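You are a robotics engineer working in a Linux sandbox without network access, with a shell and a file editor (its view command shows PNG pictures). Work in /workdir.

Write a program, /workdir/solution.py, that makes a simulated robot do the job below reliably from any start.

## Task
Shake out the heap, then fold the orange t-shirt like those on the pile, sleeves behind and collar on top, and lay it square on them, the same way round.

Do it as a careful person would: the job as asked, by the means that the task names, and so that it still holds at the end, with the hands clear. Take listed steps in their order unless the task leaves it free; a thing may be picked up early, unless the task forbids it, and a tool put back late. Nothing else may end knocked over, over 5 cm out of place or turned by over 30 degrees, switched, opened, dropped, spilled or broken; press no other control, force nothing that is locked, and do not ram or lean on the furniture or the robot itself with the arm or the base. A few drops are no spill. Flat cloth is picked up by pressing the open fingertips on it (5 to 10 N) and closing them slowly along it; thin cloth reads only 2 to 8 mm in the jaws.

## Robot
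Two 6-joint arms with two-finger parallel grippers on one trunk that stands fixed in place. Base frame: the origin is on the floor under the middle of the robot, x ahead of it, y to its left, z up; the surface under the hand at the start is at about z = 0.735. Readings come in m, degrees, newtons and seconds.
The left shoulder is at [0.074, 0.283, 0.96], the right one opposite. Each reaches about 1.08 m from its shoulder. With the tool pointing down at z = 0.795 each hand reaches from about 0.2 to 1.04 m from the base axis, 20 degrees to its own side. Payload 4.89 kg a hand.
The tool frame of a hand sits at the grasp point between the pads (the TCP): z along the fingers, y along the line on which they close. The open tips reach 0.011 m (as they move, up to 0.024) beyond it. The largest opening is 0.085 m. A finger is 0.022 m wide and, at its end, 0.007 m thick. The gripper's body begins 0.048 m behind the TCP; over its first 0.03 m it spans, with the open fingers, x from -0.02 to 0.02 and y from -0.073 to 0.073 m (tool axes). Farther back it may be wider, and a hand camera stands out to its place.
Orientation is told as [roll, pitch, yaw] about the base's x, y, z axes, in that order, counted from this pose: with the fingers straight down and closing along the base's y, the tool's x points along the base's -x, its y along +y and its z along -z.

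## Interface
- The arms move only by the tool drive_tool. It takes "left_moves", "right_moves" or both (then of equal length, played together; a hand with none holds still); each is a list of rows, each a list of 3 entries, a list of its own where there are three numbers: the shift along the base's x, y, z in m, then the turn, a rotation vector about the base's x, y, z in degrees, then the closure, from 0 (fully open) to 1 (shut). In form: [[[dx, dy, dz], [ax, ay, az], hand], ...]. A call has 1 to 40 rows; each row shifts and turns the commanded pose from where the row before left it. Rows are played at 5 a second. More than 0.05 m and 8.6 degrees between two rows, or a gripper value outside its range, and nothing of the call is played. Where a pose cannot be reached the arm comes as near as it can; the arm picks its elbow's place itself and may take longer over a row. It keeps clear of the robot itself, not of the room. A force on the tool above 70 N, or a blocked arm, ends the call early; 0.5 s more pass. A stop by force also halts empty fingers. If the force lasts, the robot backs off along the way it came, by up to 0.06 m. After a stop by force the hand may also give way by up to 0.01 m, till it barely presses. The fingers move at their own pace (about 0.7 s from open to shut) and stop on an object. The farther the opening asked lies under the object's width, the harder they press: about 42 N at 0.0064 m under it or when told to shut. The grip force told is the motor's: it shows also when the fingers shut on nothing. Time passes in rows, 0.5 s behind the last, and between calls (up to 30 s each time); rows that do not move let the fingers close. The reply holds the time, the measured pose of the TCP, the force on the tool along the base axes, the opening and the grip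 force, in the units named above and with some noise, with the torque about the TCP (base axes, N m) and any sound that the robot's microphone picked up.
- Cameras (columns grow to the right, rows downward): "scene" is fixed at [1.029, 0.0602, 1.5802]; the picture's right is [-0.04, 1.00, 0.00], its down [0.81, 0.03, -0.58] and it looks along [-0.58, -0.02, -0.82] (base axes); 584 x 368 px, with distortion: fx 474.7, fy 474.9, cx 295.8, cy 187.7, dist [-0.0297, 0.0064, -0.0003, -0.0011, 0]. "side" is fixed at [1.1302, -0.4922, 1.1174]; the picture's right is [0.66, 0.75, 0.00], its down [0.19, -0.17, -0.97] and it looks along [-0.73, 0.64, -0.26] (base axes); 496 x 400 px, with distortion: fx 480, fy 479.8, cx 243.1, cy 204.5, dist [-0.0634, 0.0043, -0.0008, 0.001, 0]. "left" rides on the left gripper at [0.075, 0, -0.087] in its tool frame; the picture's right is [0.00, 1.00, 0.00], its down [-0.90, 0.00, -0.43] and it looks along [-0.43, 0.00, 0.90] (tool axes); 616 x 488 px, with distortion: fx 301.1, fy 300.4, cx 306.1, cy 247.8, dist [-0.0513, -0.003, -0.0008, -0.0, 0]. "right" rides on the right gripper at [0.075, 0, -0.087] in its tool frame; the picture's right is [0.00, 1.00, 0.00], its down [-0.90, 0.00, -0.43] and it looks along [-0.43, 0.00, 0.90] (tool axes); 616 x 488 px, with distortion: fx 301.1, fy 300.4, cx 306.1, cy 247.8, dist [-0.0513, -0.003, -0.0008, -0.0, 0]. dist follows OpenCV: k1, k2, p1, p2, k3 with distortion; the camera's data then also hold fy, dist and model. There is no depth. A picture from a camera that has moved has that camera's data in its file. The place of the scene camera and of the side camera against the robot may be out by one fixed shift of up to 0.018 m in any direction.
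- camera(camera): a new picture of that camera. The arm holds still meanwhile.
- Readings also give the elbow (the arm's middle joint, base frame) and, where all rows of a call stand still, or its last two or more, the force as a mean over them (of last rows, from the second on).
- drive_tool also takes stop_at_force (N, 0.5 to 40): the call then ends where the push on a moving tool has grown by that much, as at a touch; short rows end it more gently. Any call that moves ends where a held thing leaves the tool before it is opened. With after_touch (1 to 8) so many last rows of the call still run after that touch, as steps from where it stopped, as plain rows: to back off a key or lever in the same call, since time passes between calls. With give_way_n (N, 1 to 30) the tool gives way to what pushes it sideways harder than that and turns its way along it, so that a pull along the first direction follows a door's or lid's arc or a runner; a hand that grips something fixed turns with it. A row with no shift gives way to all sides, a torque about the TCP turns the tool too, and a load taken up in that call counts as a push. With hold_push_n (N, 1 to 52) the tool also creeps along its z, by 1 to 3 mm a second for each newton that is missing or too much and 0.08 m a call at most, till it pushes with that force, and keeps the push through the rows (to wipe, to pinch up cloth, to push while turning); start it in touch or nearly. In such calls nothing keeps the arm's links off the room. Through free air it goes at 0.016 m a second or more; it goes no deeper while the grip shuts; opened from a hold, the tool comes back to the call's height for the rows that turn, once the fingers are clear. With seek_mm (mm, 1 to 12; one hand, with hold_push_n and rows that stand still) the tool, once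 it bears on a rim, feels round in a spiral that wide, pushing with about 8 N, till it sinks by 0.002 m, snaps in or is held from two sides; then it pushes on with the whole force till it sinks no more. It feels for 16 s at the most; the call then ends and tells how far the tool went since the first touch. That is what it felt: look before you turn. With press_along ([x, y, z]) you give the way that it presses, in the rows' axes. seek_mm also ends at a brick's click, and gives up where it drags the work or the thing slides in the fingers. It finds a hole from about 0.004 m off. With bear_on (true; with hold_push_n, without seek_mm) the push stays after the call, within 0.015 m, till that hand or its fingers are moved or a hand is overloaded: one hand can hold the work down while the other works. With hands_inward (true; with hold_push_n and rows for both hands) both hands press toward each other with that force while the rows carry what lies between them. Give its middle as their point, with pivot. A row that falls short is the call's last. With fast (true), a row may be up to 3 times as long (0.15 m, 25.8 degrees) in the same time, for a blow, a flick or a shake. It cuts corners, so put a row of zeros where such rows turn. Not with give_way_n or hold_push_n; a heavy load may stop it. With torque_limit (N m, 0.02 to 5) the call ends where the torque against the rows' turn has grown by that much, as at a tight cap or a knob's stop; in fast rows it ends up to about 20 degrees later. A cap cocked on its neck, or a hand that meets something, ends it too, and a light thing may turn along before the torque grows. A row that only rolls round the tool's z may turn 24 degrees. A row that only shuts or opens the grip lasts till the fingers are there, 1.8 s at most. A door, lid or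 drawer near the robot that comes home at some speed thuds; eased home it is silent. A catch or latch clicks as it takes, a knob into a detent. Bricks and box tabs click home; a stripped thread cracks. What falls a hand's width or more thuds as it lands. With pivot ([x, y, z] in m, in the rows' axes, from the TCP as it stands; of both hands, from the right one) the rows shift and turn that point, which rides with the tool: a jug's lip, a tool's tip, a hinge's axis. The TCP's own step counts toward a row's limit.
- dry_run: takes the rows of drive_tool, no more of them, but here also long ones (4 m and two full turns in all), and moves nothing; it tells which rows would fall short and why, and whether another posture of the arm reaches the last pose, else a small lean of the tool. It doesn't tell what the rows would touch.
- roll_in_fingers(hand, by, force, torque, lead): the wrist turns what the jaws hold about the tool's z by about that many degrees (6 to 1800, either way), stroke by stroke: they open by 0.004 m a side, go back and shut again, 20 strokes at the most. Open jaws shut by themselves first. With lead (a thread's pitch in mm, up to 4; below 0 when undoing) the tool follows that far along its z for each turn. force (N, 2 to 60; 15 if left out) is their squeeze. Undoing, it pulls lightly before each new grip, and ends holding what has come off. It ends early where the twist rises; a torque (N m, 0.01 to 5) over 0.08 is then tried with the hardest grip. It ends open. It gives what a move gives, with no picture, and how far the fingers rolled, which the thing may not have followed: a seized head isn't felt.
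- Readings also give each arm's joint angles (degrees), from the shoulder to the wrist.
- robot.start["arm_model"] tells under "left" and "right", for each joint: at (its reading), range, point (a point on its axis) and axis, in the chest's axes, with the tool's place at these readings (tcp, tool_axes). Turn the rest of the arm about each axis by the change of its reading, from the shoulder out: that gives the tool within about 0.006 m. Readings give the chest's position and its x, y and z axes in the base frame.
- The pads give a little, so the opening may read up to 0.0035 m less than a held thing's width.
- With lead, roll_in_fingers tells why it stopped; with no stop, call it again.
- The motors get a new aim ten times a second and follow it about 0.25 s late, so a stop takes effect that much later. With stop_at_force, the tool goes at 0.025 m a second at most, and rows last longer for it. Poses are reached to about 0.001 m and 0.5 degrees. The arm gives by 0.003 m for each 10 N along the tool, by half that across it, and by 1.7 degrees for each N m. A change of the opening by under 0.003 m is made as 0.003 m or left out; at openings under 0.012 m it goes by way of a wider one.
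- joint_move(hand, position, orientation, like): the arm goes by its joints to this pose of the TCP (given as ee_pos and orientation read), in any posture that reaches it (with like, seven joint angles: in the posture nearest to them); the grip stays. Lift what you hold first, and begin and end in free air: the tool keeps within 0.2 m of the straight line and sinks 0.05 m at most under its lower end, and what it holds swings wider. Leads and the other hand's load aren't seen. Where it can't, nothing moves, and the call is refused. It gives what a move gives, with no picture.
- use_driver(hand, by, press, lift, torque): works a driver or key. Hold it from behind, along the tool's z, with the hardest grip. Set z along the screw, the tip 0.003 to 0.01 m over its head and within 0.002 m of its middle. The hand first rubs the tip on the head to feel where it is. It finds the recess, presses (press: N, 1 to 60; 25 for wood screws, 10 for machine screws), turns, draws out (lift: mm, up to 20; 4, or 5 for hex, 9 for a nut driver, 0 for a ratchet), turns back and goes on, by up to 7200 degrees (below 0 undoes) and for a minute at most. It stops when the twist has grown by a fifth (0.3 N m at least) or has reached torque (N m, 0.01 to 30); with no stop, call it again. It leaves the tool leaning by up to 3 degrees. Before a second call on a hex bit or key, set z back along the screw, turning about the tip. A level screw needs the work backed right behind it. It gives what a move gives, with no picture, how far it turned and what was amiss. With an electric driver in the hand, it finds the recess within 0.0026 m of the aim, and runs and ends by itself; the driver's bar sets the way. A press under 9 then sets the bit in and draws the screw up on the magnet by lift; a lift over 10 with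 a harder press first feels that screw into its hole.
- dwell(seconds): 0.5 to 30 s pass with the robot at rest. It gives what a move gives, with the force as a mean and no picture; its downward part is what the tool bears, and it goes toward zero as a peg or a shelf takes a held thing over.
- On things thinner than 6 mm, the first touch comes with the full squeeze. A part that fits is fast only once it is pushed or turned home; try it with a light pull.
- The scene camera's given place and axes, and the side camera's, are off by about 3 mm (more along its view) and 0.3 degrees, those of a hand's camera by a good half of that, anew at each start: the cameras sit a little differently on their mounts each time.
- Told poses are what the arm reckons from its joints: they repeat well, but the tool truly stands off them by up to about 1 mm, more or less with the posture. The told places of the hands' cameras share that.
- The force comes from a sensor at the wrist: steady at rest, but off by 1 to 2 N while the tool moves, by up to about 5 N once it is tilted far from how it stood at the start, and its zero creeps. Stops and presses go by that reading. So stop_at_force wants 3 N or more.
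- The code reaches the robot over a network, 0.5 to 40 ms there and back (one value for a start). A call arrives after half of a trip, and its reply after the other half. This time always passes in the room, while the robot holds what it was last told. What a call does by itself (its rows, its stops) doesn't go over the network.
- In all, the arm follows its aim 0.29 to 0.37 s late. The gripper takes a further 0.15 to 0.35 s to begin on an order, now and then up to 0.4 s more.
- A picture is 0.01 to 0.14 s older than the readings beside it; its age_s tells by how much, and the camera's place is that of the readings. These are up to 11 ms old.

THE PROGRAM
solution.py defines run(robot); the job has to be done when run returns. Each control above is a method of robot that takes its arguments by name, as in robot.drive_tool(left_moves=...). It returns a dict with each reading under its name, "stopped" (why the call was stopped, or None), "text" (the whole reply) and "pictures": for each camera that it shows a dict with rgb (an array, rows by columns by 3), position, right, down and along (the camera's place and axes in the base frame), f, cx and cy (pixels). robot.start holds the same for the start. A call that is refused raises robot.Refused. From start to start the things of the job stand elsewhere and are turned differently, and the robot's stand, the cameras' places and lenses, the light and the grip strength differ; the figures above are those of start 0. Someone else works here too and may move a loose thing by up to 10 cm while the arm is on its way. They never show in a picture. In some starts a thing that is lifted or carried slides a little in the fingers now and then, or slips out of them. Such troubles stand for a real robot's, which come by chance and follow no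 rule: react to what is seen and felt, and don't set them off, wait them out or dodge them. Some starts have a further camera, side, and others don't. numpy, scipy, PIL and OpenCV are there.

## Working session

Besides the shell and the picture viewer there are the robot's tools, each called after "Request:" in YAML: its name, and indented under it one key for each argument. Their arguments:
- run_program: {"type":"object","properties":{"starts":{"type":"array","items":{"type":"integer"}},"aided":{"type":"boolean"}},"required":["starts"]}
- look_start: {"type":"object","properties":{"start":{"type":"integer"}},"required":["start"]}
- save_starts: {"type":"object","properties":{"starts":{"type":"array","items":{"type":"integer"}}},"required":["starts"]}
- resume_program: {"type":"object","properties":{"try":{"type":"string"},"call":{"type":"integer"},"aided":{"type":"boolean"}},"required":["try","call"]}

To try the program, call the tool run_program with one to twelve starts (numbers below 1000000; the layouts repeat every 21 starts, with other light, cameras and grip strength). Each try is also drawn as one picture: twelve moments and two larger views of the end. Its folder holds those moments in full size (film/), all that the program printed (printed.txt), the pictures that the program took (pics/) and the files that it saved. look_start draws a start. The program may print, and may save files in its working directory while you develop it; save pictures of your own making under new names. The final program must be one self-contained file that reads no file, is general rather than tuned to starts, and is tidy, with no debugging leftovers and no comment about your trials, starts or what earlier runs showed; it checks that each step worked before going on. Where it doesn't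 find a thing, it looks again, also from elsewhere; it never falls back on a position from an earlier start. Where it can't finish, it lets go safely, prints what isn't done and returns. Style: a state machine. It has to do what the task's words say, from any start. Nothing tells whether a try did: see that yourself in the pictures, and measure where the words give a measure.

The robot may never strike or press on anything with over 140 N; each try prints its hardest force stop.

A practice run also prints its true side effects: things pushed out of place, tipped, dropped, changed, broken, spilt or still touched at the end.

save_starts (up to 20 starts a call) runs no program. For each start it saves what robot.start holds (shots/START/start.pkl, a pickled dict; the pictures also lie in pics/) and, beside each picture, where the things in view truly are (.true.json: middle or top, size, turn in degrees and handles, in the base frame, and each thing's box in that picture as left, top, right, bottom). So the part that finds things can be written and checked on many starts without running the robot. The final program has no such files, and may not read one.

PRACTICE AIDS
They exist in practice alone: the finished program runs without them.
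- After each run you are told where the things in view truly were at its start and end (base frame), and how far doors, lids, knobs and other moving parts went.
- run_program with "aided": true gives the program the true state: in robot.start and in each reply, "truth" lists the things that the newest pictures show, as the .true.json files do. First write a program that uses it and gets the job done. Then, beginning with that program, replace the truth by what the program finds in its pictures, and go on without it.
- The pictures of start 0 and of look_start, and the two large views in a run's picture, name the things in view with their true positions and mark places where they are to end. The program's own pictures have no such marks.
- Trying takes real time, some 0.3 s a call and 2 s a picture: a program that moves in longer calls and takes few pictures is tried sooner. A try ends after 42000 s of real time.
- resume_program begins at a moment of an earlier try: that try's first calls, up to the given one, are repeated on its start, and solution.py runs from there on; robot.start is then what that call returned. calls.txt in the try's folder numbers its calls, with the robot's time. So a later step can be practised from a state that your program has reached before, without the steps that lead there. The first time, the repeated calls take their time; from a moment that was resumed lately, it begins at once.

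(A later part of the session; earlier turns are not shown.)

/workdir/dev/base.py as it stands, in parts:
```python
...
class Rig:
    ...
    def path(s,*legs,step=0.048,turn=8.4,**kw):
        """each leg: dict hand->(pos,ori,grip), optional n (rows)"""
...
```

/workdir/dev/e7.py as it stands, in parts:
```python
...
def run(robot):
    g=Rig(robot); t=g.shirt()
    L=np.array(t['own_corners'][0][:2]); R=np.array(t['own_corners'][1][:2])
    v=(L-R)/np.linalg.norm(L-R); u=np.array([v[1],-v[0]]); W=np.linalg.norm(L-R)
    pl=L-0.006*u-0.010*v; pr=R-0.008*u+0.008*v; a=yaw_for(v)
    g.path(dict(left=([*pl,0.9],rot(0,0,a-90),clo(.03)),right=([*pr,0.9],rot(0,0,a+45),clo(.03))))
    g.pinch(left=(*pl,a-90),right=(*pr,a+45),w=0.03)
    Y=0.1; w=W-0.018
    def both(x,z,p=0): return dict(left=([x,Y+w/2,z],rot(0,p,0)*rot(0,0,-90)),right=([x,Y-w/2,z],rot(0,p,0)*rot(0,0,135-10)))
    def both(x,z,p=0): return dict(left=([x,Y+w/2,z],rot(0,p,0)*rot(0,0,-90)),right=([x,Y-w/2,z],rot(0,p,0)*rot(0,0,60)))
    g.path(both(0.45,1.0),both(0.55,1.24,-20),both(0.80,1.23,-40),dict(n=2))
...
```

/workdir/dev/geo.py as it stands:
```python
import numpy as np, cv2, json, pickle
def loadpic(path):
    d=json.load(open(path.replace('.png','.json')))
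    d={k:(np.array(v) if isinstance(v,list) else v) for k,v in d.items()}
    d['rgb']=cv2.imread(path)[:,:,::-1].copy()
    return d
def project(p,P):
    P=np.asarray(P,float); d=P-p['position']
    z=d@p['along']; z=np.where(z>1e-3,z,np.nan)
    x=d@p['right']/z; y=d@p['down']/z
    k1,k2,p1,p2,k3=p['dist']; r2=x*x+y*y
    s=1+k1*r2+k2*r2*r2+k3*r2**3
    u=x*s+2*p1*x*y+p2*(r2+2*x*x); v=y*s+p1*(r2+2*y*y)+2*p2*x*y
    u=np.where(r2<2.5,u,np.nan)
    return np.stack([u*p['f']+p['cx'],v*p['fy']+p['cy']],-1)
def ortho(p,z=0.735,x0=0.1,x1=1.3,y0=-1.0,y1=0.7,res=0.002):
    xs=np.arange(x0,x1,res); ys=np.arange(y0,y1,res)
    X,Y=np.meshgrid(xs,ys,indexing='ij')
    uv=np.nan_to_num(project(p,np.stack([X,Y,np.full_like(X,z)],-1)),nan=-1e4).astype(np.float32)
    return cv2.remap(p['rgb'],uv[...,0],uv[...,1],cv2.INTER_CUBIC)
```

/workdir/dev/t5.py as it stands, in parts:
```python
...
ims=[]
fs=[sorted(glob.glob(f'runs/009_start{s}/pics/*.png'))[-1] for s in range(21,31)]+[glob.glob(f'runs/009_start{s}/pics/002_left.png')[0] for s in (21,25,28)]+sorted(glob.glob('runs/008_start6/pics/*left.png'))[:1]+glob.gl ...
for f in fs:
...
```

View /workdir/dev/o.png

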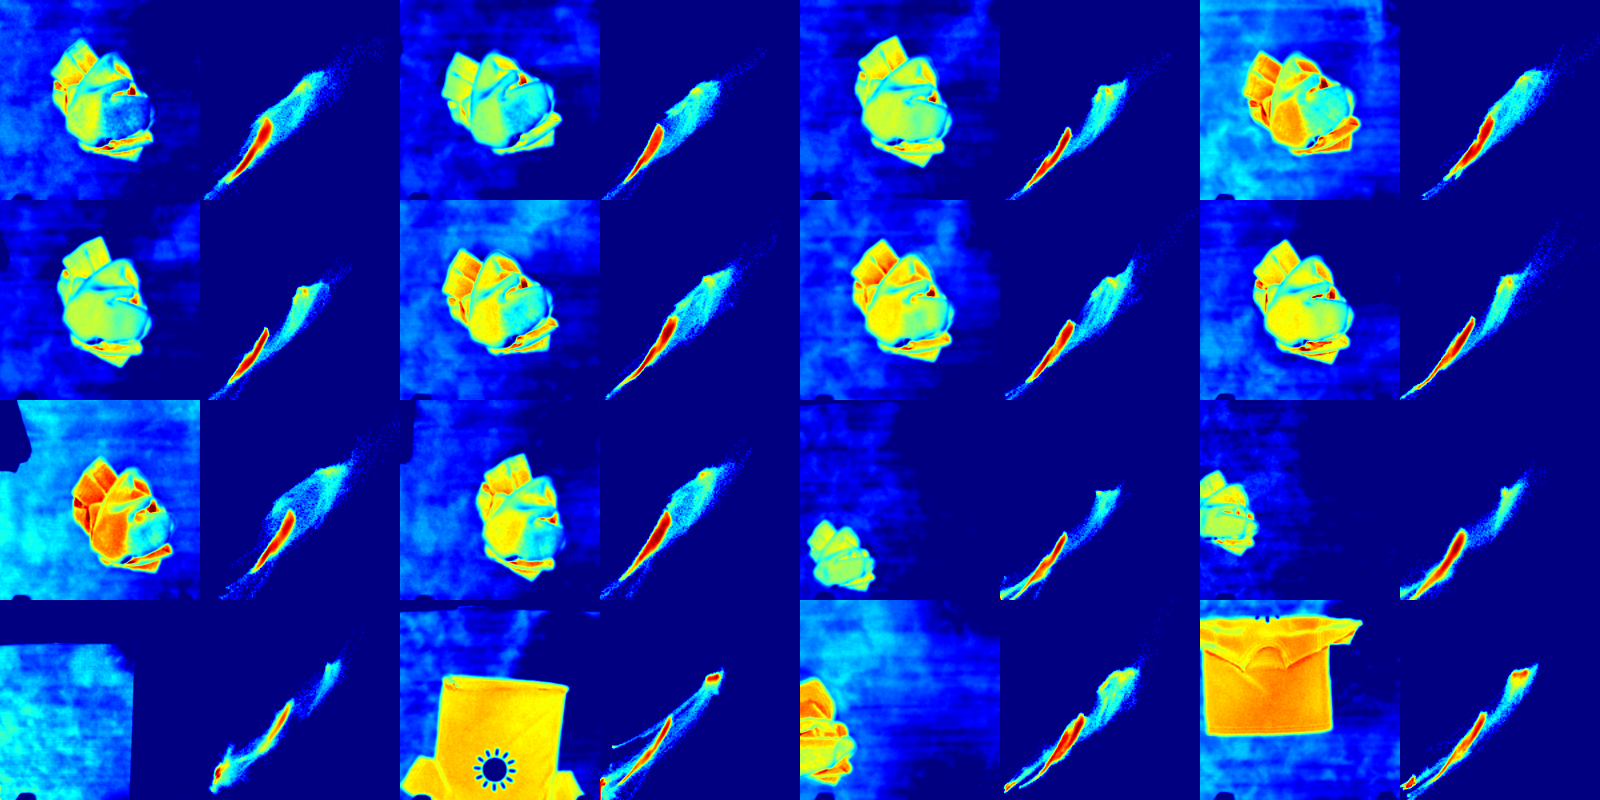

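```bash
mkdir -p /workdir/src; cd /workdir; cat > src/a_head.py <<'EOF'
"""Shake out the orange t-shirt, fold it like those on the pile and lay it on them."""
import cv2
import numpy as np
from scipy import ndimage
from scipy.spatial import cKDTree
from scipy.spatial.transform import Rotation

HANDS = ("left", "right")
TABLE_Z = 0.735
PILE_Z = 0.777
PILE_LENGTH, PILE_WIDTH = 0.229, 0.189


def unit(vector):
    return np.asarray(vector, float) / np.linalg.norm(vector)


def left_of(u):
    return np.array([-u[1], u[0]])


def heading(u):
    return np.degrees(np.arctan2(u[1], u[0]))


def direction(degrees):
    return np.array([np.cos(np.radians(degrees)), np.sin(np.radians(degrees))])

EOF
cat > src/b_see.py <<'EOF'

# ---------------------------------------------------------------- seeing

CELL = 0.002
ORIGIN = np.array([0.1, -1.1])
GRID = np.stack(np.mgrid[0:550, 0:950], axis=-1) * CELL + ORIGIN


def cells(points):
    """Row and column indices of table points in a plan view."""
    index = np.round((np.asarray(points) - ORIGIN) / CELL).astype(int)
    return (np.clip(index[..., 0], 0, GRID.shape[0] - 1),
            np.clip(index[..., 1], 0, GRID.shape[1] - 1))


def disc(radius):
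    size = 2 * int(round(radius / CELL)) + 1
    return cv2.getStructuringElement(cv2.MORPH_ELLIPSE, (size, size))


def morph(mask, operation, radius):
    return cv2.morphologyEx(mask.astype(np.uint8), operation, disc(radius)) > 0


def largest(mask):
    """The largest patch of a mask, without holes."""
    labels, count = ndimage.label(mask)
    if not count:
        return mask
    return ndimage.binary_fill_holes(labels == 1 + np.argmax(np.bincount(labels.ravel())[1:]))


class Plan:
    """A hand camera's picture, redrawn as seen from straight above for things at height z."""

    def __init__(self, picture, z=TABLE_Z + 0.004):
        ray = np.dstack([GRID, np.full(GRID.shape[:2], z)]) - picture["position"]
        depth = np.maximum(ray @ picture["along"], 1e-3)
        x = np.clip(ray @ picture["right"] / depth, -1.5, 1.5)
        y = np.clip(ray @ picture["down"] / depth, -1.5, 1.5)
        k1, k2, p1, p2, k3 = picture.get("dist", np.zeros(5))
        r2 = x * x + y * y
        radial = 1 + r2 * (k1 + r2 * (k2 + r2 * k3))
        column = x * radial + 2 * p1 * x * y + p2 * (r2 + 2 * x * x)
        row = y * radial + p1 * (r2 + 2 * y * y) + 2 * p2 * x * y
        column = (column * picture["f"] + picture["cx"]).astype(np.float32)
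        row = (row * picture.get("fy", picture["f"]) + picture["cy"]).astype(np.float32)
        rgb = cv2.GaussianBlur(np.asarray(picture["rgb"], np.float32), (0, 0), 0.8)
        self.rgb = cv2.remap(rgb, column, row, cv2.INTER_LINEAR, borderMode=cv2.BORDER_REPLICATE)
        behind_fingers = (y > 0.6) | ((y > 0.11) & (np.abs(x) > 0.27))
        self.seen = ((column > 1) & (column < rgb.shape[1] - 2) & (row > 1) & (row < rgb.shape[0] - 2)
                     & (r2 < 2.2) & ~behind_fingers)
        self.log = np.log(self.rgb + 4)
        self.warmth = self.log[..., 0] - self.log[..., 2]

    def edge(self, axis, band, span):
        """Where the wood ends along an axis, going from span[0] to span[1]; None if not in view."""
        along = np.arange(span[0], span[1], CELL * np.sign(span[1] - span[0]))
        points = np.stack(np.meshgrid(along, np.arange(*band, CELL), indexing="ij"), axis=-1)
        index = cells(points[..., ::-1] if axis else points)
        warmth = np.ma.masked_where(~self.seen[index] | (self.warmth[index] < -0.2), self.warmth[index])
        profile = np.ma.median(warmth, axis=1)
        drop = np.ma.filled(profile[:-8] - profile[8:], 0)
        steep = np.flatnonzero(drop > max(0.1, 0.6 * drop.max()))
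        return along[steep[0] + 6] if len(steep) else None

    def shirt(self):
        """The patch that is clearly more orange than the wood around it."""
        orange = self.warmth + 0.4 * self.log[..., 0]
        wood = self.seen & (self.warmth > 0.15) & (self.log[..., 1] - self.log[..., 2] > 0.06)
        if wood.sum() < 5000:
            return None
        smooth = np.where(wood, cv2.GaussianBlur(orange, (0, 0), 3), 0)
        level = np.sort(smooth[wood])[-1500]
        if level - np.percentile(orange[wood], 35) < 0.25:
            return None
        mask = largest(smooth > level - 0.12)
        for _ in range(3):
            near = morph(mask, cv2.MORPH_DILATE, 0.012)
            around = (wood & ~near).astype(np.float32)
            ground = cv2.blur(orange * around, (101, 101)) / (cv2.blur(around, (101, 101)) + 1e-6)
            ground = np.where(cv2.blur(around, (101, 101)) > 0.02, ground, np.median(orange[around > 0]))
            patch = morph(self.seen & (orange > (ground + np.median(orange[mask])) / 2), cv2.MORPH_OPEN, CELL)
            labels = ndimage.label(patch)[0]
            mask = largest(np.isin(labels, labels[mask & patch]))
        return Patch(mask, self) if mask.sum() * CELL ** 2 > 0.012 else None

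    def pile(self):
        """The blue top of the pile."""
        blue = self.seen & (self.warmth < -0.25)
        if blue.sum() < 1500:
            return None
        mask = largest(morph(self.seen & (self.warmth < 0.45 * np.median(self.warmth[blue])), cv2.MORPH_OPEN, CELL))
        return Patch(mask, self)


class Patch:
    """A thing's area in a plan view."""

    def __init__(self, mask, plan):
        self.mask, self.plan = mask, plan
        self.points = GRID[mask]
        self.centre = self.points.mean(axis=0)
        self.area = len(self.points) * CELL ** 2
        contours = cv2.findContours(mask.astype(np.uint8), cv2.RETR_EXTERNAL, cv2.CHAIN_APPROX_NONE)[0]
        self.outline = max(contours, key=len)[:, 0, ::-1] * CELL + ORIGIN
        self.whole = morph(plan.seen, cv2.MORPH_ERODE, 0.004)[cells(self.outline)].mean() > 0.995

    def inward(self, point, radius=0.03):
        """The direction from a point of the outline into the cloth."""
        near = self.points[np.linalg.norm(self.points - point, axis=1) < radius]
        return unit(near.mean(axis=0) - point)

    def rim(self, start, way, breadth=0.016):
        """Where the patch ends, going from a point within it."""
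        offset = self.points - start
        lane = np.abs(offset @ left_of(way)) < breadth / 2
        if not lane.any():
            return np.array(start)
        return start + way * (np.sort(offset[lane] @ way)[-min(lane.sum(), int(breadth / CELL / 2))] + CELL / 2)

    def corners(self):
        """The outline's outstanding corners."""
        hull = cv2.convexHull(self.outline.astype(np.float32))
        return cv2.approxPolyDP(hull, 0.006, True)[:, 0].astype(float)
EOF
cat > dev/t6.py <<'EOF'
import sys,glob,time; sys.path.insert(0,'dev')
from geo import loadpic
exec(open('src/a_head.py').read()+open('src/b_see.py').read())
def show(plan,pts=(),patch=None,c=None,R=0.2,S=300,lines=()):
    im=plan.rgb.copy(); im[~plan.seen]*=0.5; im=im.astype(np.uint8)
    c=patch.centre if c is None else c
    k=S/(2*R); M=np.array([[CELL*k,0,(ORIGIN[1]-c[1]+R)*k],[0,CELL*k,(ORIGIN[0]-c[0]+R)*k]])
    im=cv2.warpAffine(im,M,(S,S),flags=cv2.INTER_CUBIC); px=lambda p:(int(round((p[1]-c[1]+R)*k)),int(round((p[0]-c[0]+R)*k)))
    if patch is not None:
        for p in patch.outline[::2]: cv2.circle(im,px(p),0,(0,255,0),-1)
    for l in lines: cv2.polylines(im,[np.array([px(p) for p in l])],True,(255,255,0),1)
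    for p,col in pts: cv2.circle(im,px(p),2,col,-1)
    return im
def sheet(ims,n):
    while len(ims)%n: ims.append(ims[0]*0)
    cv2.imwrite('dev/o.png',np.vstack([np.hstack(ims[i:i+n]) for i in range(0,len(ims),n)])[:,:,::-1])
if __name__=='__main__':
  ims=[]
  for s in range(21,31):
    fs=sorted(glob.glob(f'runs/009_start{s}/pics/*.png')); t=time.time()
    L=Plan(loadpic(fs[-4]),TABLE_Z); R=Plan(loadpic(fs[-3]),TABLE_Z)
    print(s,R.edge(0,(-0.5,-0.05),(0.55,0.12)),L.edge(0,(-0.2,0.15),(0.55,0.12)),L.edge(1,(0.42,0.8),(0.1,0.75)),[None if p is None else (p.centre.round(3),round(p.area,4),p.whole) for p in (L.shirt(),R.shirt())])
    pl=Plan(loadpic(fs[-1])); p=pl.shirt()
    tr=[l for l in open(f'runs/009_start{s}/printed.txt') if l.startswith('cam')][-1]; tr=eval(tr[tr.index('{'):])
    a=np.array(tr['own_corners'][2][:2]); b=np.array(tr['own_corners'][3][:2]); u=unit(b-a); v=left_of(u)
    ims.append(show(pl,[(q,(0,255,255)) for q in p.corners()]+[(a,(255,0,0)),(b,(255,0,0)),(a-0.01*u-0.012*v,(0,0,255)),(b+0.014*u,(0,0,255))],p,R=0.17,S=340))
  print(time.time()-t)
  sheet(ims,5)
EOF
python3 dev/t6.py
```

```text
21 0.2839999999999998 0.2839999999999998 0.4800000000000003 [(array([ 0.713, -0.048]), 0.032, np.False_), (array([ 0.68 , -0.044]), 0.0179, np.False_)]
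22 0.23199999999999976 0.512 0.4820000000000003 [(array([ 0.565, -0.043]), 0.0301, np.True_), (array([ 0.562, -0.031]), 0.0294, np.True_)]
23 0.20999999999999974 None 0.4780000000000003 [(array([ 0.563, -0.04 ]), 0.0309, np.True_), (array([ 0.567, -0.027]), 0.0299, np.True_)]
24 0.2859999999999998 0.2859999999999998 0.5260000000000004 [(array([0.66 , 0.052]), 0.0299, np.True_), (array([0.659, 0.07 ]), 0.0279, np.False_)]
25 0.23799999999999977 None 0.43000000000000027 [(array([ 0.578, -0.091]), 0.0318, np.True_), (array([ 0.581, -0.074]), 0.0293, np.True_)]
26 0.21399999999999975 None 0.4840000000000003 [(array([ 0.618, -0.007]), 0.0311, np.True_), (array([0.622, 0.001]), 0.0294, np.True_)]
27 0.21399999999999975 0.492 0.4820000000000003 [(array([0.516, 0.029]), 0.0299, np.True_), (array([0.517, 0.043]), 0.0302, np.True_)]
28 0.3859999999999999 0.3859999999999999 0.23400000000000012 [(array([ 0.749, -0.308]), 0.019, np.False_), (array([ 0.796, -0.291]), 0.0302, np.True_)]
29 0.2839999999999998 0.2799999999999998 0.5820000000000004 [(array([0.72 , 0.043]), 0.0305, np.True_), (array([0.684, 0.041]), 0.0161, np.False_)]
30 0.2839999999999998 0.2859999999999998 0.5300000000000004 [(array([0.744, 0.005]), 0.0295, np.False_), (array([0.69 , 0.005]), 0.0122, np.False_)]
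0.2965209484100342
```

View /workdir/dev/o.png

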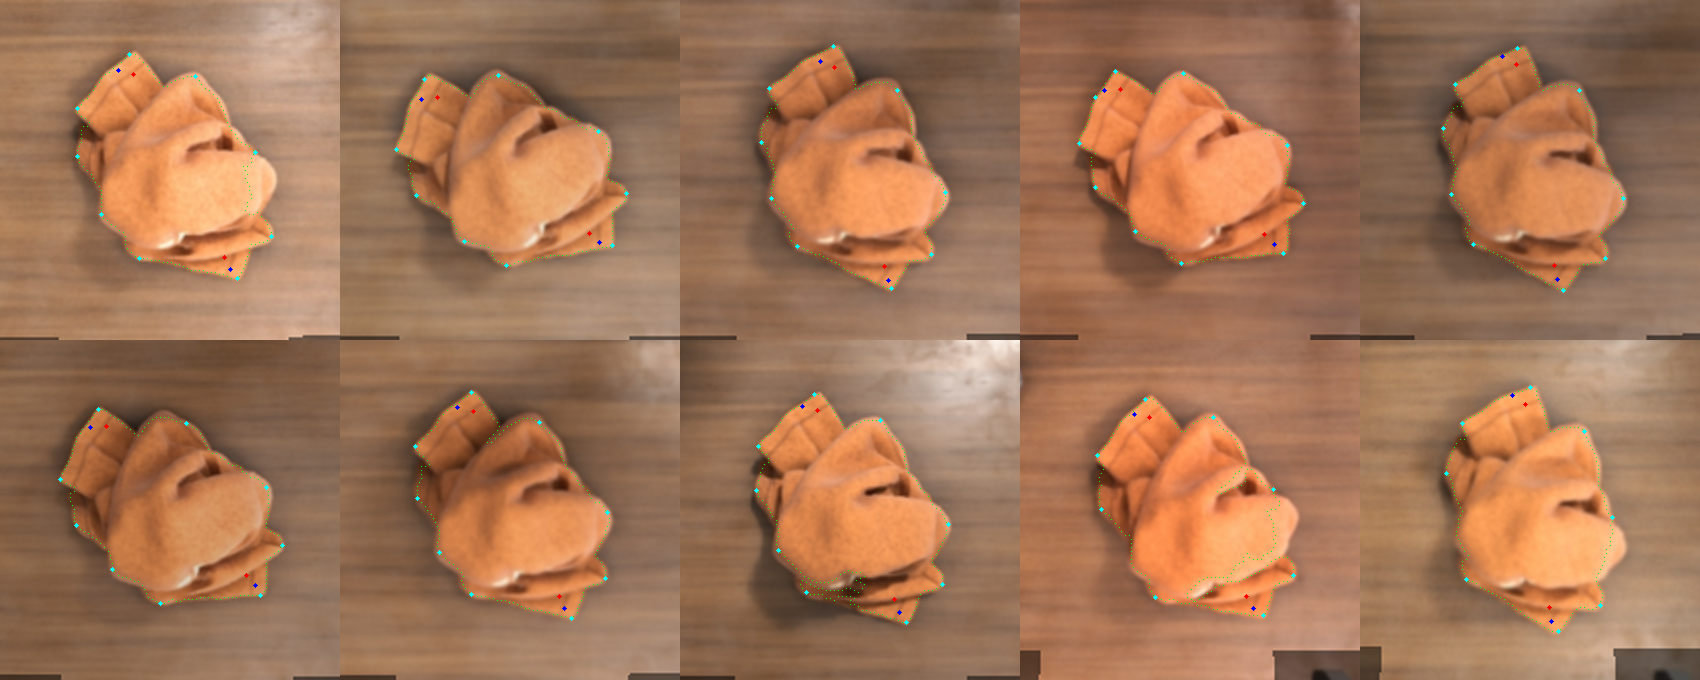

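```bash
cd /workdir; cat > dev/t7.py <<'EOF'
exec(open('dev/t6.py').read().split("if __name__")[0])
im=np.zeros((900,900,3),np.uint8); ims=[]
for s in range(21,31):
    fs=sorted(glob.glob(f'runs/009_start{s}/pics/*.png'))
    tr=eval([l for l in open(f'runs/009_start{s}/printed.txt') if l.startswith('[(')][0]); b=[t for t in tr if 'blue' in t[0]][0]
    P=np.array(b[1][:2]); u=direction(b[2]+90); v=left_of(u)
    for f,col in ((fs[-2],(0,255,0)),(fs[-3],(255,80,80))):
        pl=Plan(loadpic(f),0.770); p=pl.pile()
        q=np.stack([(p.outline-P)@u,(p.outline-P)@v],-1)
        for a in q: cv2.circle(im,(int(450+a[1]*3000),int(450+a[0]*3000)),1,col,-1)
        print(s,p.whole,round(p.area,4),q.min(0).round(3),q.max(0).round(3))
        if col[0]==0 and s in (21,22,28,30): ims.append(show(pl,[],p,R=0.17,S=450))
for k in range(-14,15):
    cv2.line(im,(450+k*30,0),(450+k*30,8 if k%5 else 900),(90,90,90)); cv2.line(im,(0,450+k*30),(8 if k%5 else 900,450+k*30),(90,90,90))
cv2.imwrite('dev/o.png',np.hstack([im,np.vstack([np.hstack(ims[:2]),np.hstack(ims[2:])])])[:,:,::-1])
EOF
python3 dev/t7.py
```

```text
21 True 0.036 [-0.112 -0.09 ] [0.105 0.09 ]
21 True 0.0359 [-0.113 -0.09 ] [0.103 0.09 ]
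22 True 0.0365 [-0.114 -0.089] [0.105 0.092]
22 True 0.0366 [-0.115 -0.089] [0.103 0.093]
23 True 0.0359 [-0.114 -0.092] [0.102 0.088]
23 True 0.0362 [-0.113 -0.092] [0.105 0.088]
24 True 0.0353 [-0.107 -0.089] [0.107 0.09 ]
24 True 0.0354 [-0.107 -0.089] [0.107 0.09 ]
25 True 0.0352 [-0.109 -0.088] [0.105 0.091]
25 True 0.0356 [-0.109 -0.089] [0.107 0.09 ]
26 True 0.0355 [-0.107 -0.091] [0.109 0.088]
26 True 0.0356 [-0.107 -0.091] [0.109 0.088]
27 True 0.0352 [-0.109 -0.089] [0.105 0.09 ]
27 True 0.0358 [-0.109 -0.089] [0.108 0.09 ]
28 True 0.0352 [-0.107 -0.09 ] [0.108 0.088]
28 True 0.0355 [-0.112 -0.087] [0.105 0.091]
29 True 0.0354 [-0.11  -0.087] [0.105 0.092]
29 True 0.0356 [-0.112 -0.09 ] [0.102 0.09 ]
30 True 0.0356 [-0.109 -0.09 ] [0.106 0.09 ]
30 True 0.0359 [-0.111 -0.092] [0.104 0.089]
```

View /workdir/dev/o.png

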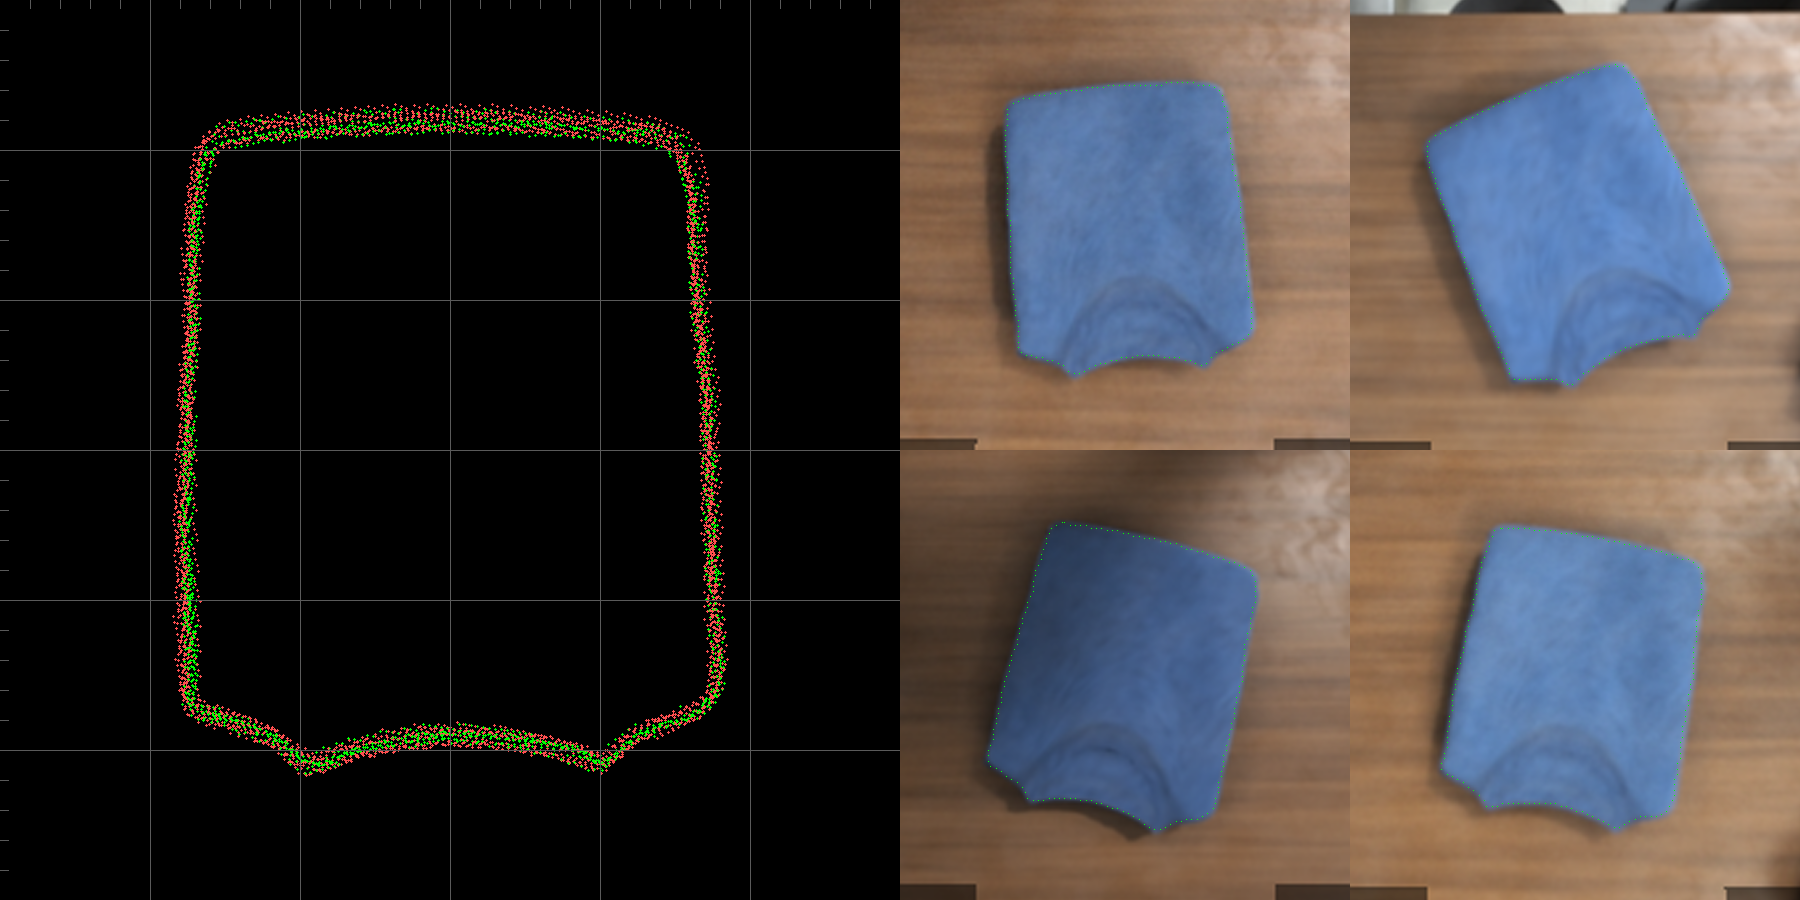

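```bash
cd /workdir; cat > src/b_see.py <<'EOF'

# ---------------------------------------------------------------- seeing

CELL = 0.002
ORIGIN = np.array([0.1, -1.1])
GRID = np.stack(np.mgrid[0:550, 0:950], axis=-1) * CELL + ORIGIN


def cells(points):
    """Row and column indices of table points in a plan view."""
    index = np.round((np.asarray(points) - ORIGIN) / CELL).astype(int)
    return (np.clip(index[..., 0], 0, GRID.shape[0] - 1),
            np.clip(index[..., 1], 0, GRID.shape[1] - 1))


def morph(mask, operation, radius):
    size = 2 * int(round(radius / CELL)) + 1
    disc = cv2.getStructuringElement(cv2.MORPH_ELLIPSE, (size, size))
    return cv2.morphologyEx(mask.astype(np.uint8), operation, disc) > 0


def largest(mask):
    """The largest patch of a mask, without holes."""
    labels, count = ndimage.label(mask)
    if not count:
        return mask
    return ndimage.binary_fill_holes(labels == 1 + np.argmax(np.bincount(labels.ravel())[1:]))


def normals_of(line, span=1):
    """Unit normals along a line of points, to the right of its course."""
    course = np.roll(line, -span, axis=0) - np.roll(line, span, axis=0)
    return course[:, ::-1] * [1, -1] / (np.linalg.norm(course, axis=1, keepdims=True) + 1e-9)


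class Plan:
    """A hand camera's picture, redrawn as seen from straight above for things at height z."""

    def __init__(self, picture, z, opening=OPEN):
        ray = np.dstack([GRID, np.full(GRID.shape[:2], z)]) - picture["position"]
        depth = np.maximum(ray @ picture["along"], 1e-3)
        x = np.clip(ray @ picture["right"] / depth, -1.5, 1.5)
        y = np.clip(ray @ picture["down"] / depth, -1.5, 1.5)
        k1, k2, p1, p2, k3 = picture.get("dist", np.zeros(5))
        r2 = x * x + y * y
        radial = 1 + r2 * (k1 + r2 * (k2 + r2 * k3))
        column = x * radial + 2 * p1 * x * y + p2 * (r2 + 2 * x * x)
        row = y * radial + p1 * (r2 + 2 * y * y) + 2 * p2 * x * y
        column = (column * picture["f"] + picture["cx"]).astype(np.float32)
        row = (row * picture.get("fy", picture["f"]) + picture["cy"]).astype(np.float32)
        rgb = cv2.GaussianBlur(np.asarray(picture["rgb"], np.float32), (0, 0), 0.8)
        self.rgb = cv2.remap(rgb, column, row, cv2.INTER_LINEAR, borderMode=cv2.BORDER_REPLICATE)
        finger_row = 0.11 if opening > 0.08 else 0.05
        behind_fingers = (y > 0.6) | ((y > finger_row) & (np.abs(x) > 8 * opening / 2 - 0.07))
        self.seen = ((column > 1) & (column < rgb.shape[1] - 2) & (row > 1) & (row < rgb.shape[0] - 2)
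                     & (r2 < 2.2) & ~behind_fingers)
        log = np.log(self.rgb + 4)
        self.warmth = log[..., 0] - log[..., 2]
        self.orange = self.warmth + 0.4 * log[..., 0]
        self.warm = self.seen & (self.warmth > 0.15) & (log[..., 1] - log[..., 2] > 0.06)

    def table_edge(self, axis, band, span, covered):
        """Where the wood ends along an axis, going from span[0] to span[1]; None if not in view."""
        along = np.arange(span[0], span[1], CELL * np.sign(span[1] - span[0]))
        points = np.stack(np.meshgrid(along, np.arange(*band, CELL), indexing="ij"), axis=-1)
        index = cells(points[..., ::-1] if axis else points)
        ignored = ~self.seen[index] | covered[index] | (self.warmth[index] < -0.2)
        profile = np.ma.median(np.ma.masked_where(ignored, self.warmth[index]), axis=1)
        drop = np.ma.filled(profile[:-8] - profile[8:], 0)
        steep = np.flatnonzero(drop > max(0.12, 0.6 * drop.max()))
        return along[steep[0] + 6] if len(steep) else None

    def shirt(self):
        """The patch that is clearly more orange than the wood around it, or None."""
        if self.warm.sum() < 5000:
            return None
        smooth = np.where(self.warm, cv2.GaussianBlur(self.orange, (0, 0), 3), 0)
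        level = np.sort(smooth[self.warm])[-1500]
        if level - np.percentile(self.orange[self.warm], 35) < 0.25:
            return None
        mask = largest(smooth > level - 0.12)
        for _ in range(3):
            wood = (self.warm & ~morph(mask, cv2.MORPH_DILATE, 0.012)).astype(np.float32)
            share = cv2.blur(wood, (101, 101))
            ground = np.where(share > 0.02, cv2.blur(self.orange * wood, (101, 101)) / (share + 1e-6),
                              np.median(self.orange[wood > 0]))
            cloth = self.seen & (self.orange > (ground + np.median(self.orange[mask])) / 2)
            labels = ndimage.label(morph(cloth, cv2.MORPH_OPEN, CELL))[0]
            mask = largest(np.isin(labels, labels[mask]) & (labels > 0))
            if mask.sum() * CELL ** 2 < 0.01:
                return None
        return Patch(mask, self)

    def pile(self):
        """The blue top of the pile, or None."""
        blue = self.seen & (self.warmth < -0.25)
        if blue.sum() * CELL ** 2 < 0.008:
            return None
        blue = self.seen & (self.warmth < 0.45 * np.median(self.warmth[blue]))
        return Patch(largest(morph(blue, cv2.MORPH_OPEN, CELL)), self)

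    def confirms(self, patch, spot, radius):
        """Whether the shirt's outline around a spot is still where an earlier view had it."""
        near = np.linalg.norm(patch.outline - spot, axis=1) < radius
        inside = cells((patch.outline - 0.008 * patch.normals)[near])
        outside = cells((patch.outline + 0.008 * patch.normals)[near])
        usable = self.seen[inside] & self.seen[outside] & self.warm[inside]
        step = (self.orange[inside] - self.orange[outside])[usable]
        return len(step) < 10 or np.mean(step > 0.15) > 0.55


class Patch:
    """A thing's area in a plan view."""

    def __init__(self, mask, plan):
        self.mask, self.plan = mask, plan
        self.points = GRID[mask]
        self.centre = self.points.mean(axis=0)
        self.area = len(self.points) * CELL ** 2
        contours = cv2.findContours(mask.astype(np.uint8), cv2.RETR_EXTERNAL, cv2.CHAIN_APPROX_NONE)[0]
        line = max(contours, key=len)[:, 0, ::-1] * CELL + ORIGIN
        normals = normals_of(line, 3)
        normals *= np.sign(np.sum(normals * (line - self.centre)))
        true_edge = morph(plan.seen, cv2.MORPH_ERODE, 0.004)[cells(line)]
        self.whole = true_edge.mean() > 0.995
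        self.outline, self.normals = (line + normals * CELL / 2)[true_edge], normals[true_edge]

    def inward(self, point, radius=0.025):
        """The direction from a point of the outline into the cloth."""
        near = self.points[np.linalg.norm(self.points - point, axis=1) < radius]
        return unit(near.mean(axis=0) - point)

    def rim(self, start, way):
        """Where the patch ends, going from a point within it."""
        offset = self.points - start
        ahead = np.sort(offset[np.abs(offset @ left_of(way)) < 0.008] @ way)
        return start + way * (ahead[-4] + CELL / 2 if len(ahead) > 4 else 0)

    def extent(self, origin, u):
        """Least and greatest offsets from an origin, as rows of (along u, to its left)."""
        offset = (self.outline - origin) @ np.column_stack([u, left_of(u)])
        return np.percentile(offset, [0.5, 99.5], axis=0)

    def corners(self):
        hull = cv2.convexHull(self.outline.astype(np.float32))
        return cv2.approxPolyDP(hull, 0.006, True)[:, 0].astype(float)

    def print_area(self):
        """How much of the pale print on the shirt's front shows."""
        plan, inner = self.plan, morph(self.mask, cv2.MORPH_ERODE, 0.008)
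        pale = (plan.warmth < 0.5 * np.median(plan.warmth[inner])) & (
            plan.rgb[..., 1] > 1.2 * np.median(plan.rgb[..., 1][inner]))
        return (pale & inner).sum() * CELL ** 2


def outline(half):
    """Points and outward normals all round a symmetric shape, from the corners of its left half."""
    half = np.array(half, float)
    corners = np.vstack([half, half[-2::-1] * [1, -1]])
    run = np.r_[0, np.cumsum(np.linalg.norm(np.diff(corners, axis=0), axis=1))]
    steps = np.arange(0, run[-1], 0.004)
    line = np.column_stack([np.interp(steps, run, corners[:, k]) for k in (0, 1)])
    return np.hstack([line, normals_of(line)])


# Shapes as (toward the collar, to the left): the shirt from its neck points, the pile from its middle.
SHIRT = outline([(-0.015, 0), (-0.011, 0.035), (0, 0.052), (-0.045, 0.135), (-0.11, 0.243), (-0.18, 0.2),
                 (-0.177, 0.16), (-SHIRT_LENGTH, SHIRT_WIDTH / 2), (-SHIRT_LENGTH, 0)])
PILE = outline([(0.096, 0), (0.099, 0.025), (0.107, 0.049), (0.095, 0.066), (0.086, 0.09), (0, 0.088),
                (-0.101, 0.082), (-0.107, 0.06), (-0.11, 0)])


class Fit:
    """A shape laid on a patch's outline; error is their mean distance, capped point by point."""

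    def __init__(self, patch, shape, origin, u, weight=1.0):
        self.patch, self.shape = patch, shape
        self.origin, self.u = np.array(origin, float), unit(u)
        tree = cKDTree(np.hstack([patch.outline, 0.01 * patch.normals]))
        for slack in np.geomspace(0.03, 0.004, 14):
            axes = np.vstack([self.u, left_of(self.u)])
            points, normals = self.origin + shape[:, :2] @ axes, shape[:, 2:] @ axes
            gap = patch.outline[tree.query(np.hstack([points, 0.01 * normals]))[1]] - points
            distance = np.linalg.norm(gap, axis=1)
            trust = weight * patch.plan.seen[cells(points)] / (1 + (distance / slack) ** 2)
            pivot = np.average(points, axis=0, weights=trust + 1e-9)
            arm = points - pivot
            lever = np.column_stack([normals, arm[:, 0] * normals[:, 1] - arm[:, 1] * normals[:, 0]])
            step = np.linalg.solve((lever.T * trust) @ lever + np.diag([0.5, 0.5, 0.01]),
                                   (lever.T * trust) @ np.sum(gap * normals, axis=1))
            turn = Rotation.from_rotvec([0, 0, step[2]]).as_matrix()[:2, :2]
            self.origin, self.u = pivot + step[:2] + turn @ (self.origin - pivot), turn @ self.u
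        self.v = left_of(self.u)
        self.distance = distance
        self.error = np.minimum(distance, 0.03).mean()

    def at(self, along, across):
        return self.origin + along * self.u + across * self.v

    def near(self, along, across):
        """A point of the shape, placed by the stretch of outline around it."""
        weight = np.exp(-np.sum((self.shape[:, :2] - [along, across]) ** 2, axis=1) / (2 * 0.07 ** 2))
        return Fit(self.patch, self.shape, self.origin, self.u, weight).at(along, across)


def best(fits):
    return min(fits, key=lambda fit: fit.error, default=None)


def fit_pile(patch):
    return best(Fit(patch, PILE, patch.centre, direction(angle)) for angle in range(0, 360, 30))


def fit_flat(patch):
    """The whole outline of the shirt lying open."""
    ways = (direction(angle) for angle in range(0, 360, 30))
    return best(Fit(patch, SHIRT, patch.centre + 0.215 * u, u) for u in ways)


def fit_hem(patch):
    """The hem with the lower part of both side seams, or None."""
    shape = SHIRT[SHIRT[:, 0] < 0.13 - SHIRT_LENGTH]
    fits = []
    for a, b in combinations(patch.corners(), 2):
        if abs(np.linalg.norm(a - b) - SHIRT_WIDTH) < 0.06:
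            u = left_of(unit(a - b))
            u = u * np.sign(u @ (patch.centre - a) + 1e-9)
            fits.append(Fit(patch, shape, (a + b) / 2 + SHIRT_LENGTH * u, u))
    fit = best(fits)
    return fit if fit and fit.error < 0.008 else None
EOF
cat > src/a_head.py <<'EOF'
"""Shake out the orange t-shirt, fold it like those on the pile and lay it on them."""
from enum import Enum, auto
from itertools import combinations

import cv2
import numpy as np
from scipy import ndimage
from scipy.spatial import cKDTree
from scipy.spatial.transform import Rotation

HANDS = ("left", "right")
OPEN = 0.0852
TABLE_Z = 0.735
PILE_Z = TABLE_Z + 0.042
SHIRT_LENGTH, SHIRT_WIDTH = 0.435, 0.322
FOLDED_LENGTH, FOLDED_WIDTH = 0.222, 0.185


def unit(vector):
    return np.asarray(vector, float) / np.linalg.norm(vector)


def left_of(u):
    return np.array([-u[1], u[0]])


def heading(u):
    return np.degrees(np.arctan2(u[1], u[0]))


def direction(degrees):
    return np.array([np.cos(np.radians(degrees)), np.sin(np.radians(degrees))])


def wrapped(degrees, period=360):
    return (degrees + period / 2) % period - period / 2

EOF
cat > dev/t8.py <<'EOF'
exec(open('dev/t6.py').read().split("if __name__")[0])
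def line(f): return f.origin+f.shape[:,:2]@np.vstack([f.u,f.v])
for s in range(21,31):
    fs=sorted(glob.glob(f'runs/009_start{s}/pics/*.png'))
    tr=eval([l for l in open(f'runs/009_start{s}/printed.txt') if l.startswith('[(')][0]); b=[t for t in tr if 'blue' in t[0]][0]
    t=time.time(); p=Plan(loadpic(fs[-3]),0.77).pile(); f=fit_pile(p); g=Fit(p,PILE,f.origin,-f.u)
    L=Plan(loadpic(fs[-4]),TABLE_Z); R=Plan(loadpic(fs[-3]),TABLE_Z); cov=L.shirt().mask|R.shirt().mask
    print(s,(f.origin-b[1][:2]).round(3),round(heading(f.u)-b[2]-90,1),round(f.error,4),round(g.error,4),R.table_edge(0,(-0.5,0.1),(0.55,0.12),cov),L.table_edge(1,(0.42,0.8),(0.1,0.75),cov),round(time.time()-t,2))
ims=[]
for fn in sorted(glob.glob('runs/00[3-8]*/pics/*left.png')):
    if '000_' in fn: continue
    pl=Plan(loadpic(fn),0.739); p=pl.shirt()
    if p is None: print(fn,None); continue
    f=fit_flat(p); h=fit_hem(p)
    print(fn,p.whole,round(p.area,4),round(f.error,4),h and round(h.error,4),round(p.print_area(),4))
    pts=[(f.near(0,0),(255,0,0))]+([(h.near(-SHIRT_LENGTH,k*SHIRT_WIDTH/2),(0,0,255)) for k in (1,-1)] if h else [])
    ims.append(show(pl,pts,p,R=0.3,S=360,lines=[line(f)]))
sheet(ims,5)
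EOF
python3 dev/t8.py
```

```text
21 [-0.003 -0.001] 1.0 0.0012 0.0034 0.2839999999999998 0.4800000000000003 0.35
22 [-0.005 -0.001] 0.4 0.0016 0.0036 0.23199999999999976 0.4820000000000003 0.31
23 [-0.002 -0.003] 0.7 0.0013 0.0034 None 0.4780000000000003 0.29
24 [ 0.002 -0.001] 0.8 0.0011 0.0034 0.2879999999999998 0.5260000000000004 0.3
25 [ 0.001 -0.   ] 1.0 0.0011 0.0034 0.23999999999999977 0.43000000000000027 0.3
26 [ 0.001 -0.003] 0.5 0.0012 0.0033 0.21199999999999974 0.4840000000000003 0.29
27 [ 0.001 -0.001] 1.1 0.001 0.0035 None 0.4820000000000003 0.29
28 [-0.001  0.002] 0.6 0.0014 0.0031 0.3859999999999999 0.23400000000000012 0.28
29 [-0.003 -0.001] 0.6 0.0012 0.0035 0.2859999999999998 0.5820000000000004 0.3
30 [-0.002 -0.002] 0.9 0.0011 0.0035 0.2839999999999998 0.5300000000000004 0.29
runs/003_start0/pics/016_left.png False 0.0348 0.0227 None 0.0002
runs/003_start2/pics/018_left.png True 0.1023 0.015 0.0019 0.0
runs/003_start6/pics/018_left.png True 0.0993 0.0143 0.0025 0.0
runs/004_start6/pics/039_left.png False 0.137 0.0086 None 0.0
runs/005_start6/pics/051_left.png False 0.1168 0.0159 0.008 0.0
runs/005_start6/pics/061_left.png False 0.1169 0.0159 0.0077 0.0
runs/005_start6/pics/073_left.png True 0.079 0.021 None 0.0
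runs/006_start6/pics/034_left.png False 0.1416 0.0049 0.0024 0.0033
runs/006_start6/pics/047_left.png False 0.1087 0.016 None 0.0029
runs/006_start6/pics/065_left.png True 0.0877 0.0189 0.0071 0.0031
runs/007_start6/pics/082_left.png False 0.0517 0.0233 None 0.003
runs/008_start6/pics/036_left.png False 0.1276 0.0116 0.0017 0.0033
runs/008_start6/pics/055_left.png False 0.0978 0.0183 0.0079 0.0034
runs/008_start6/pics/073_left.png True 0.0643 0.0201 0.0076 0.0033
```

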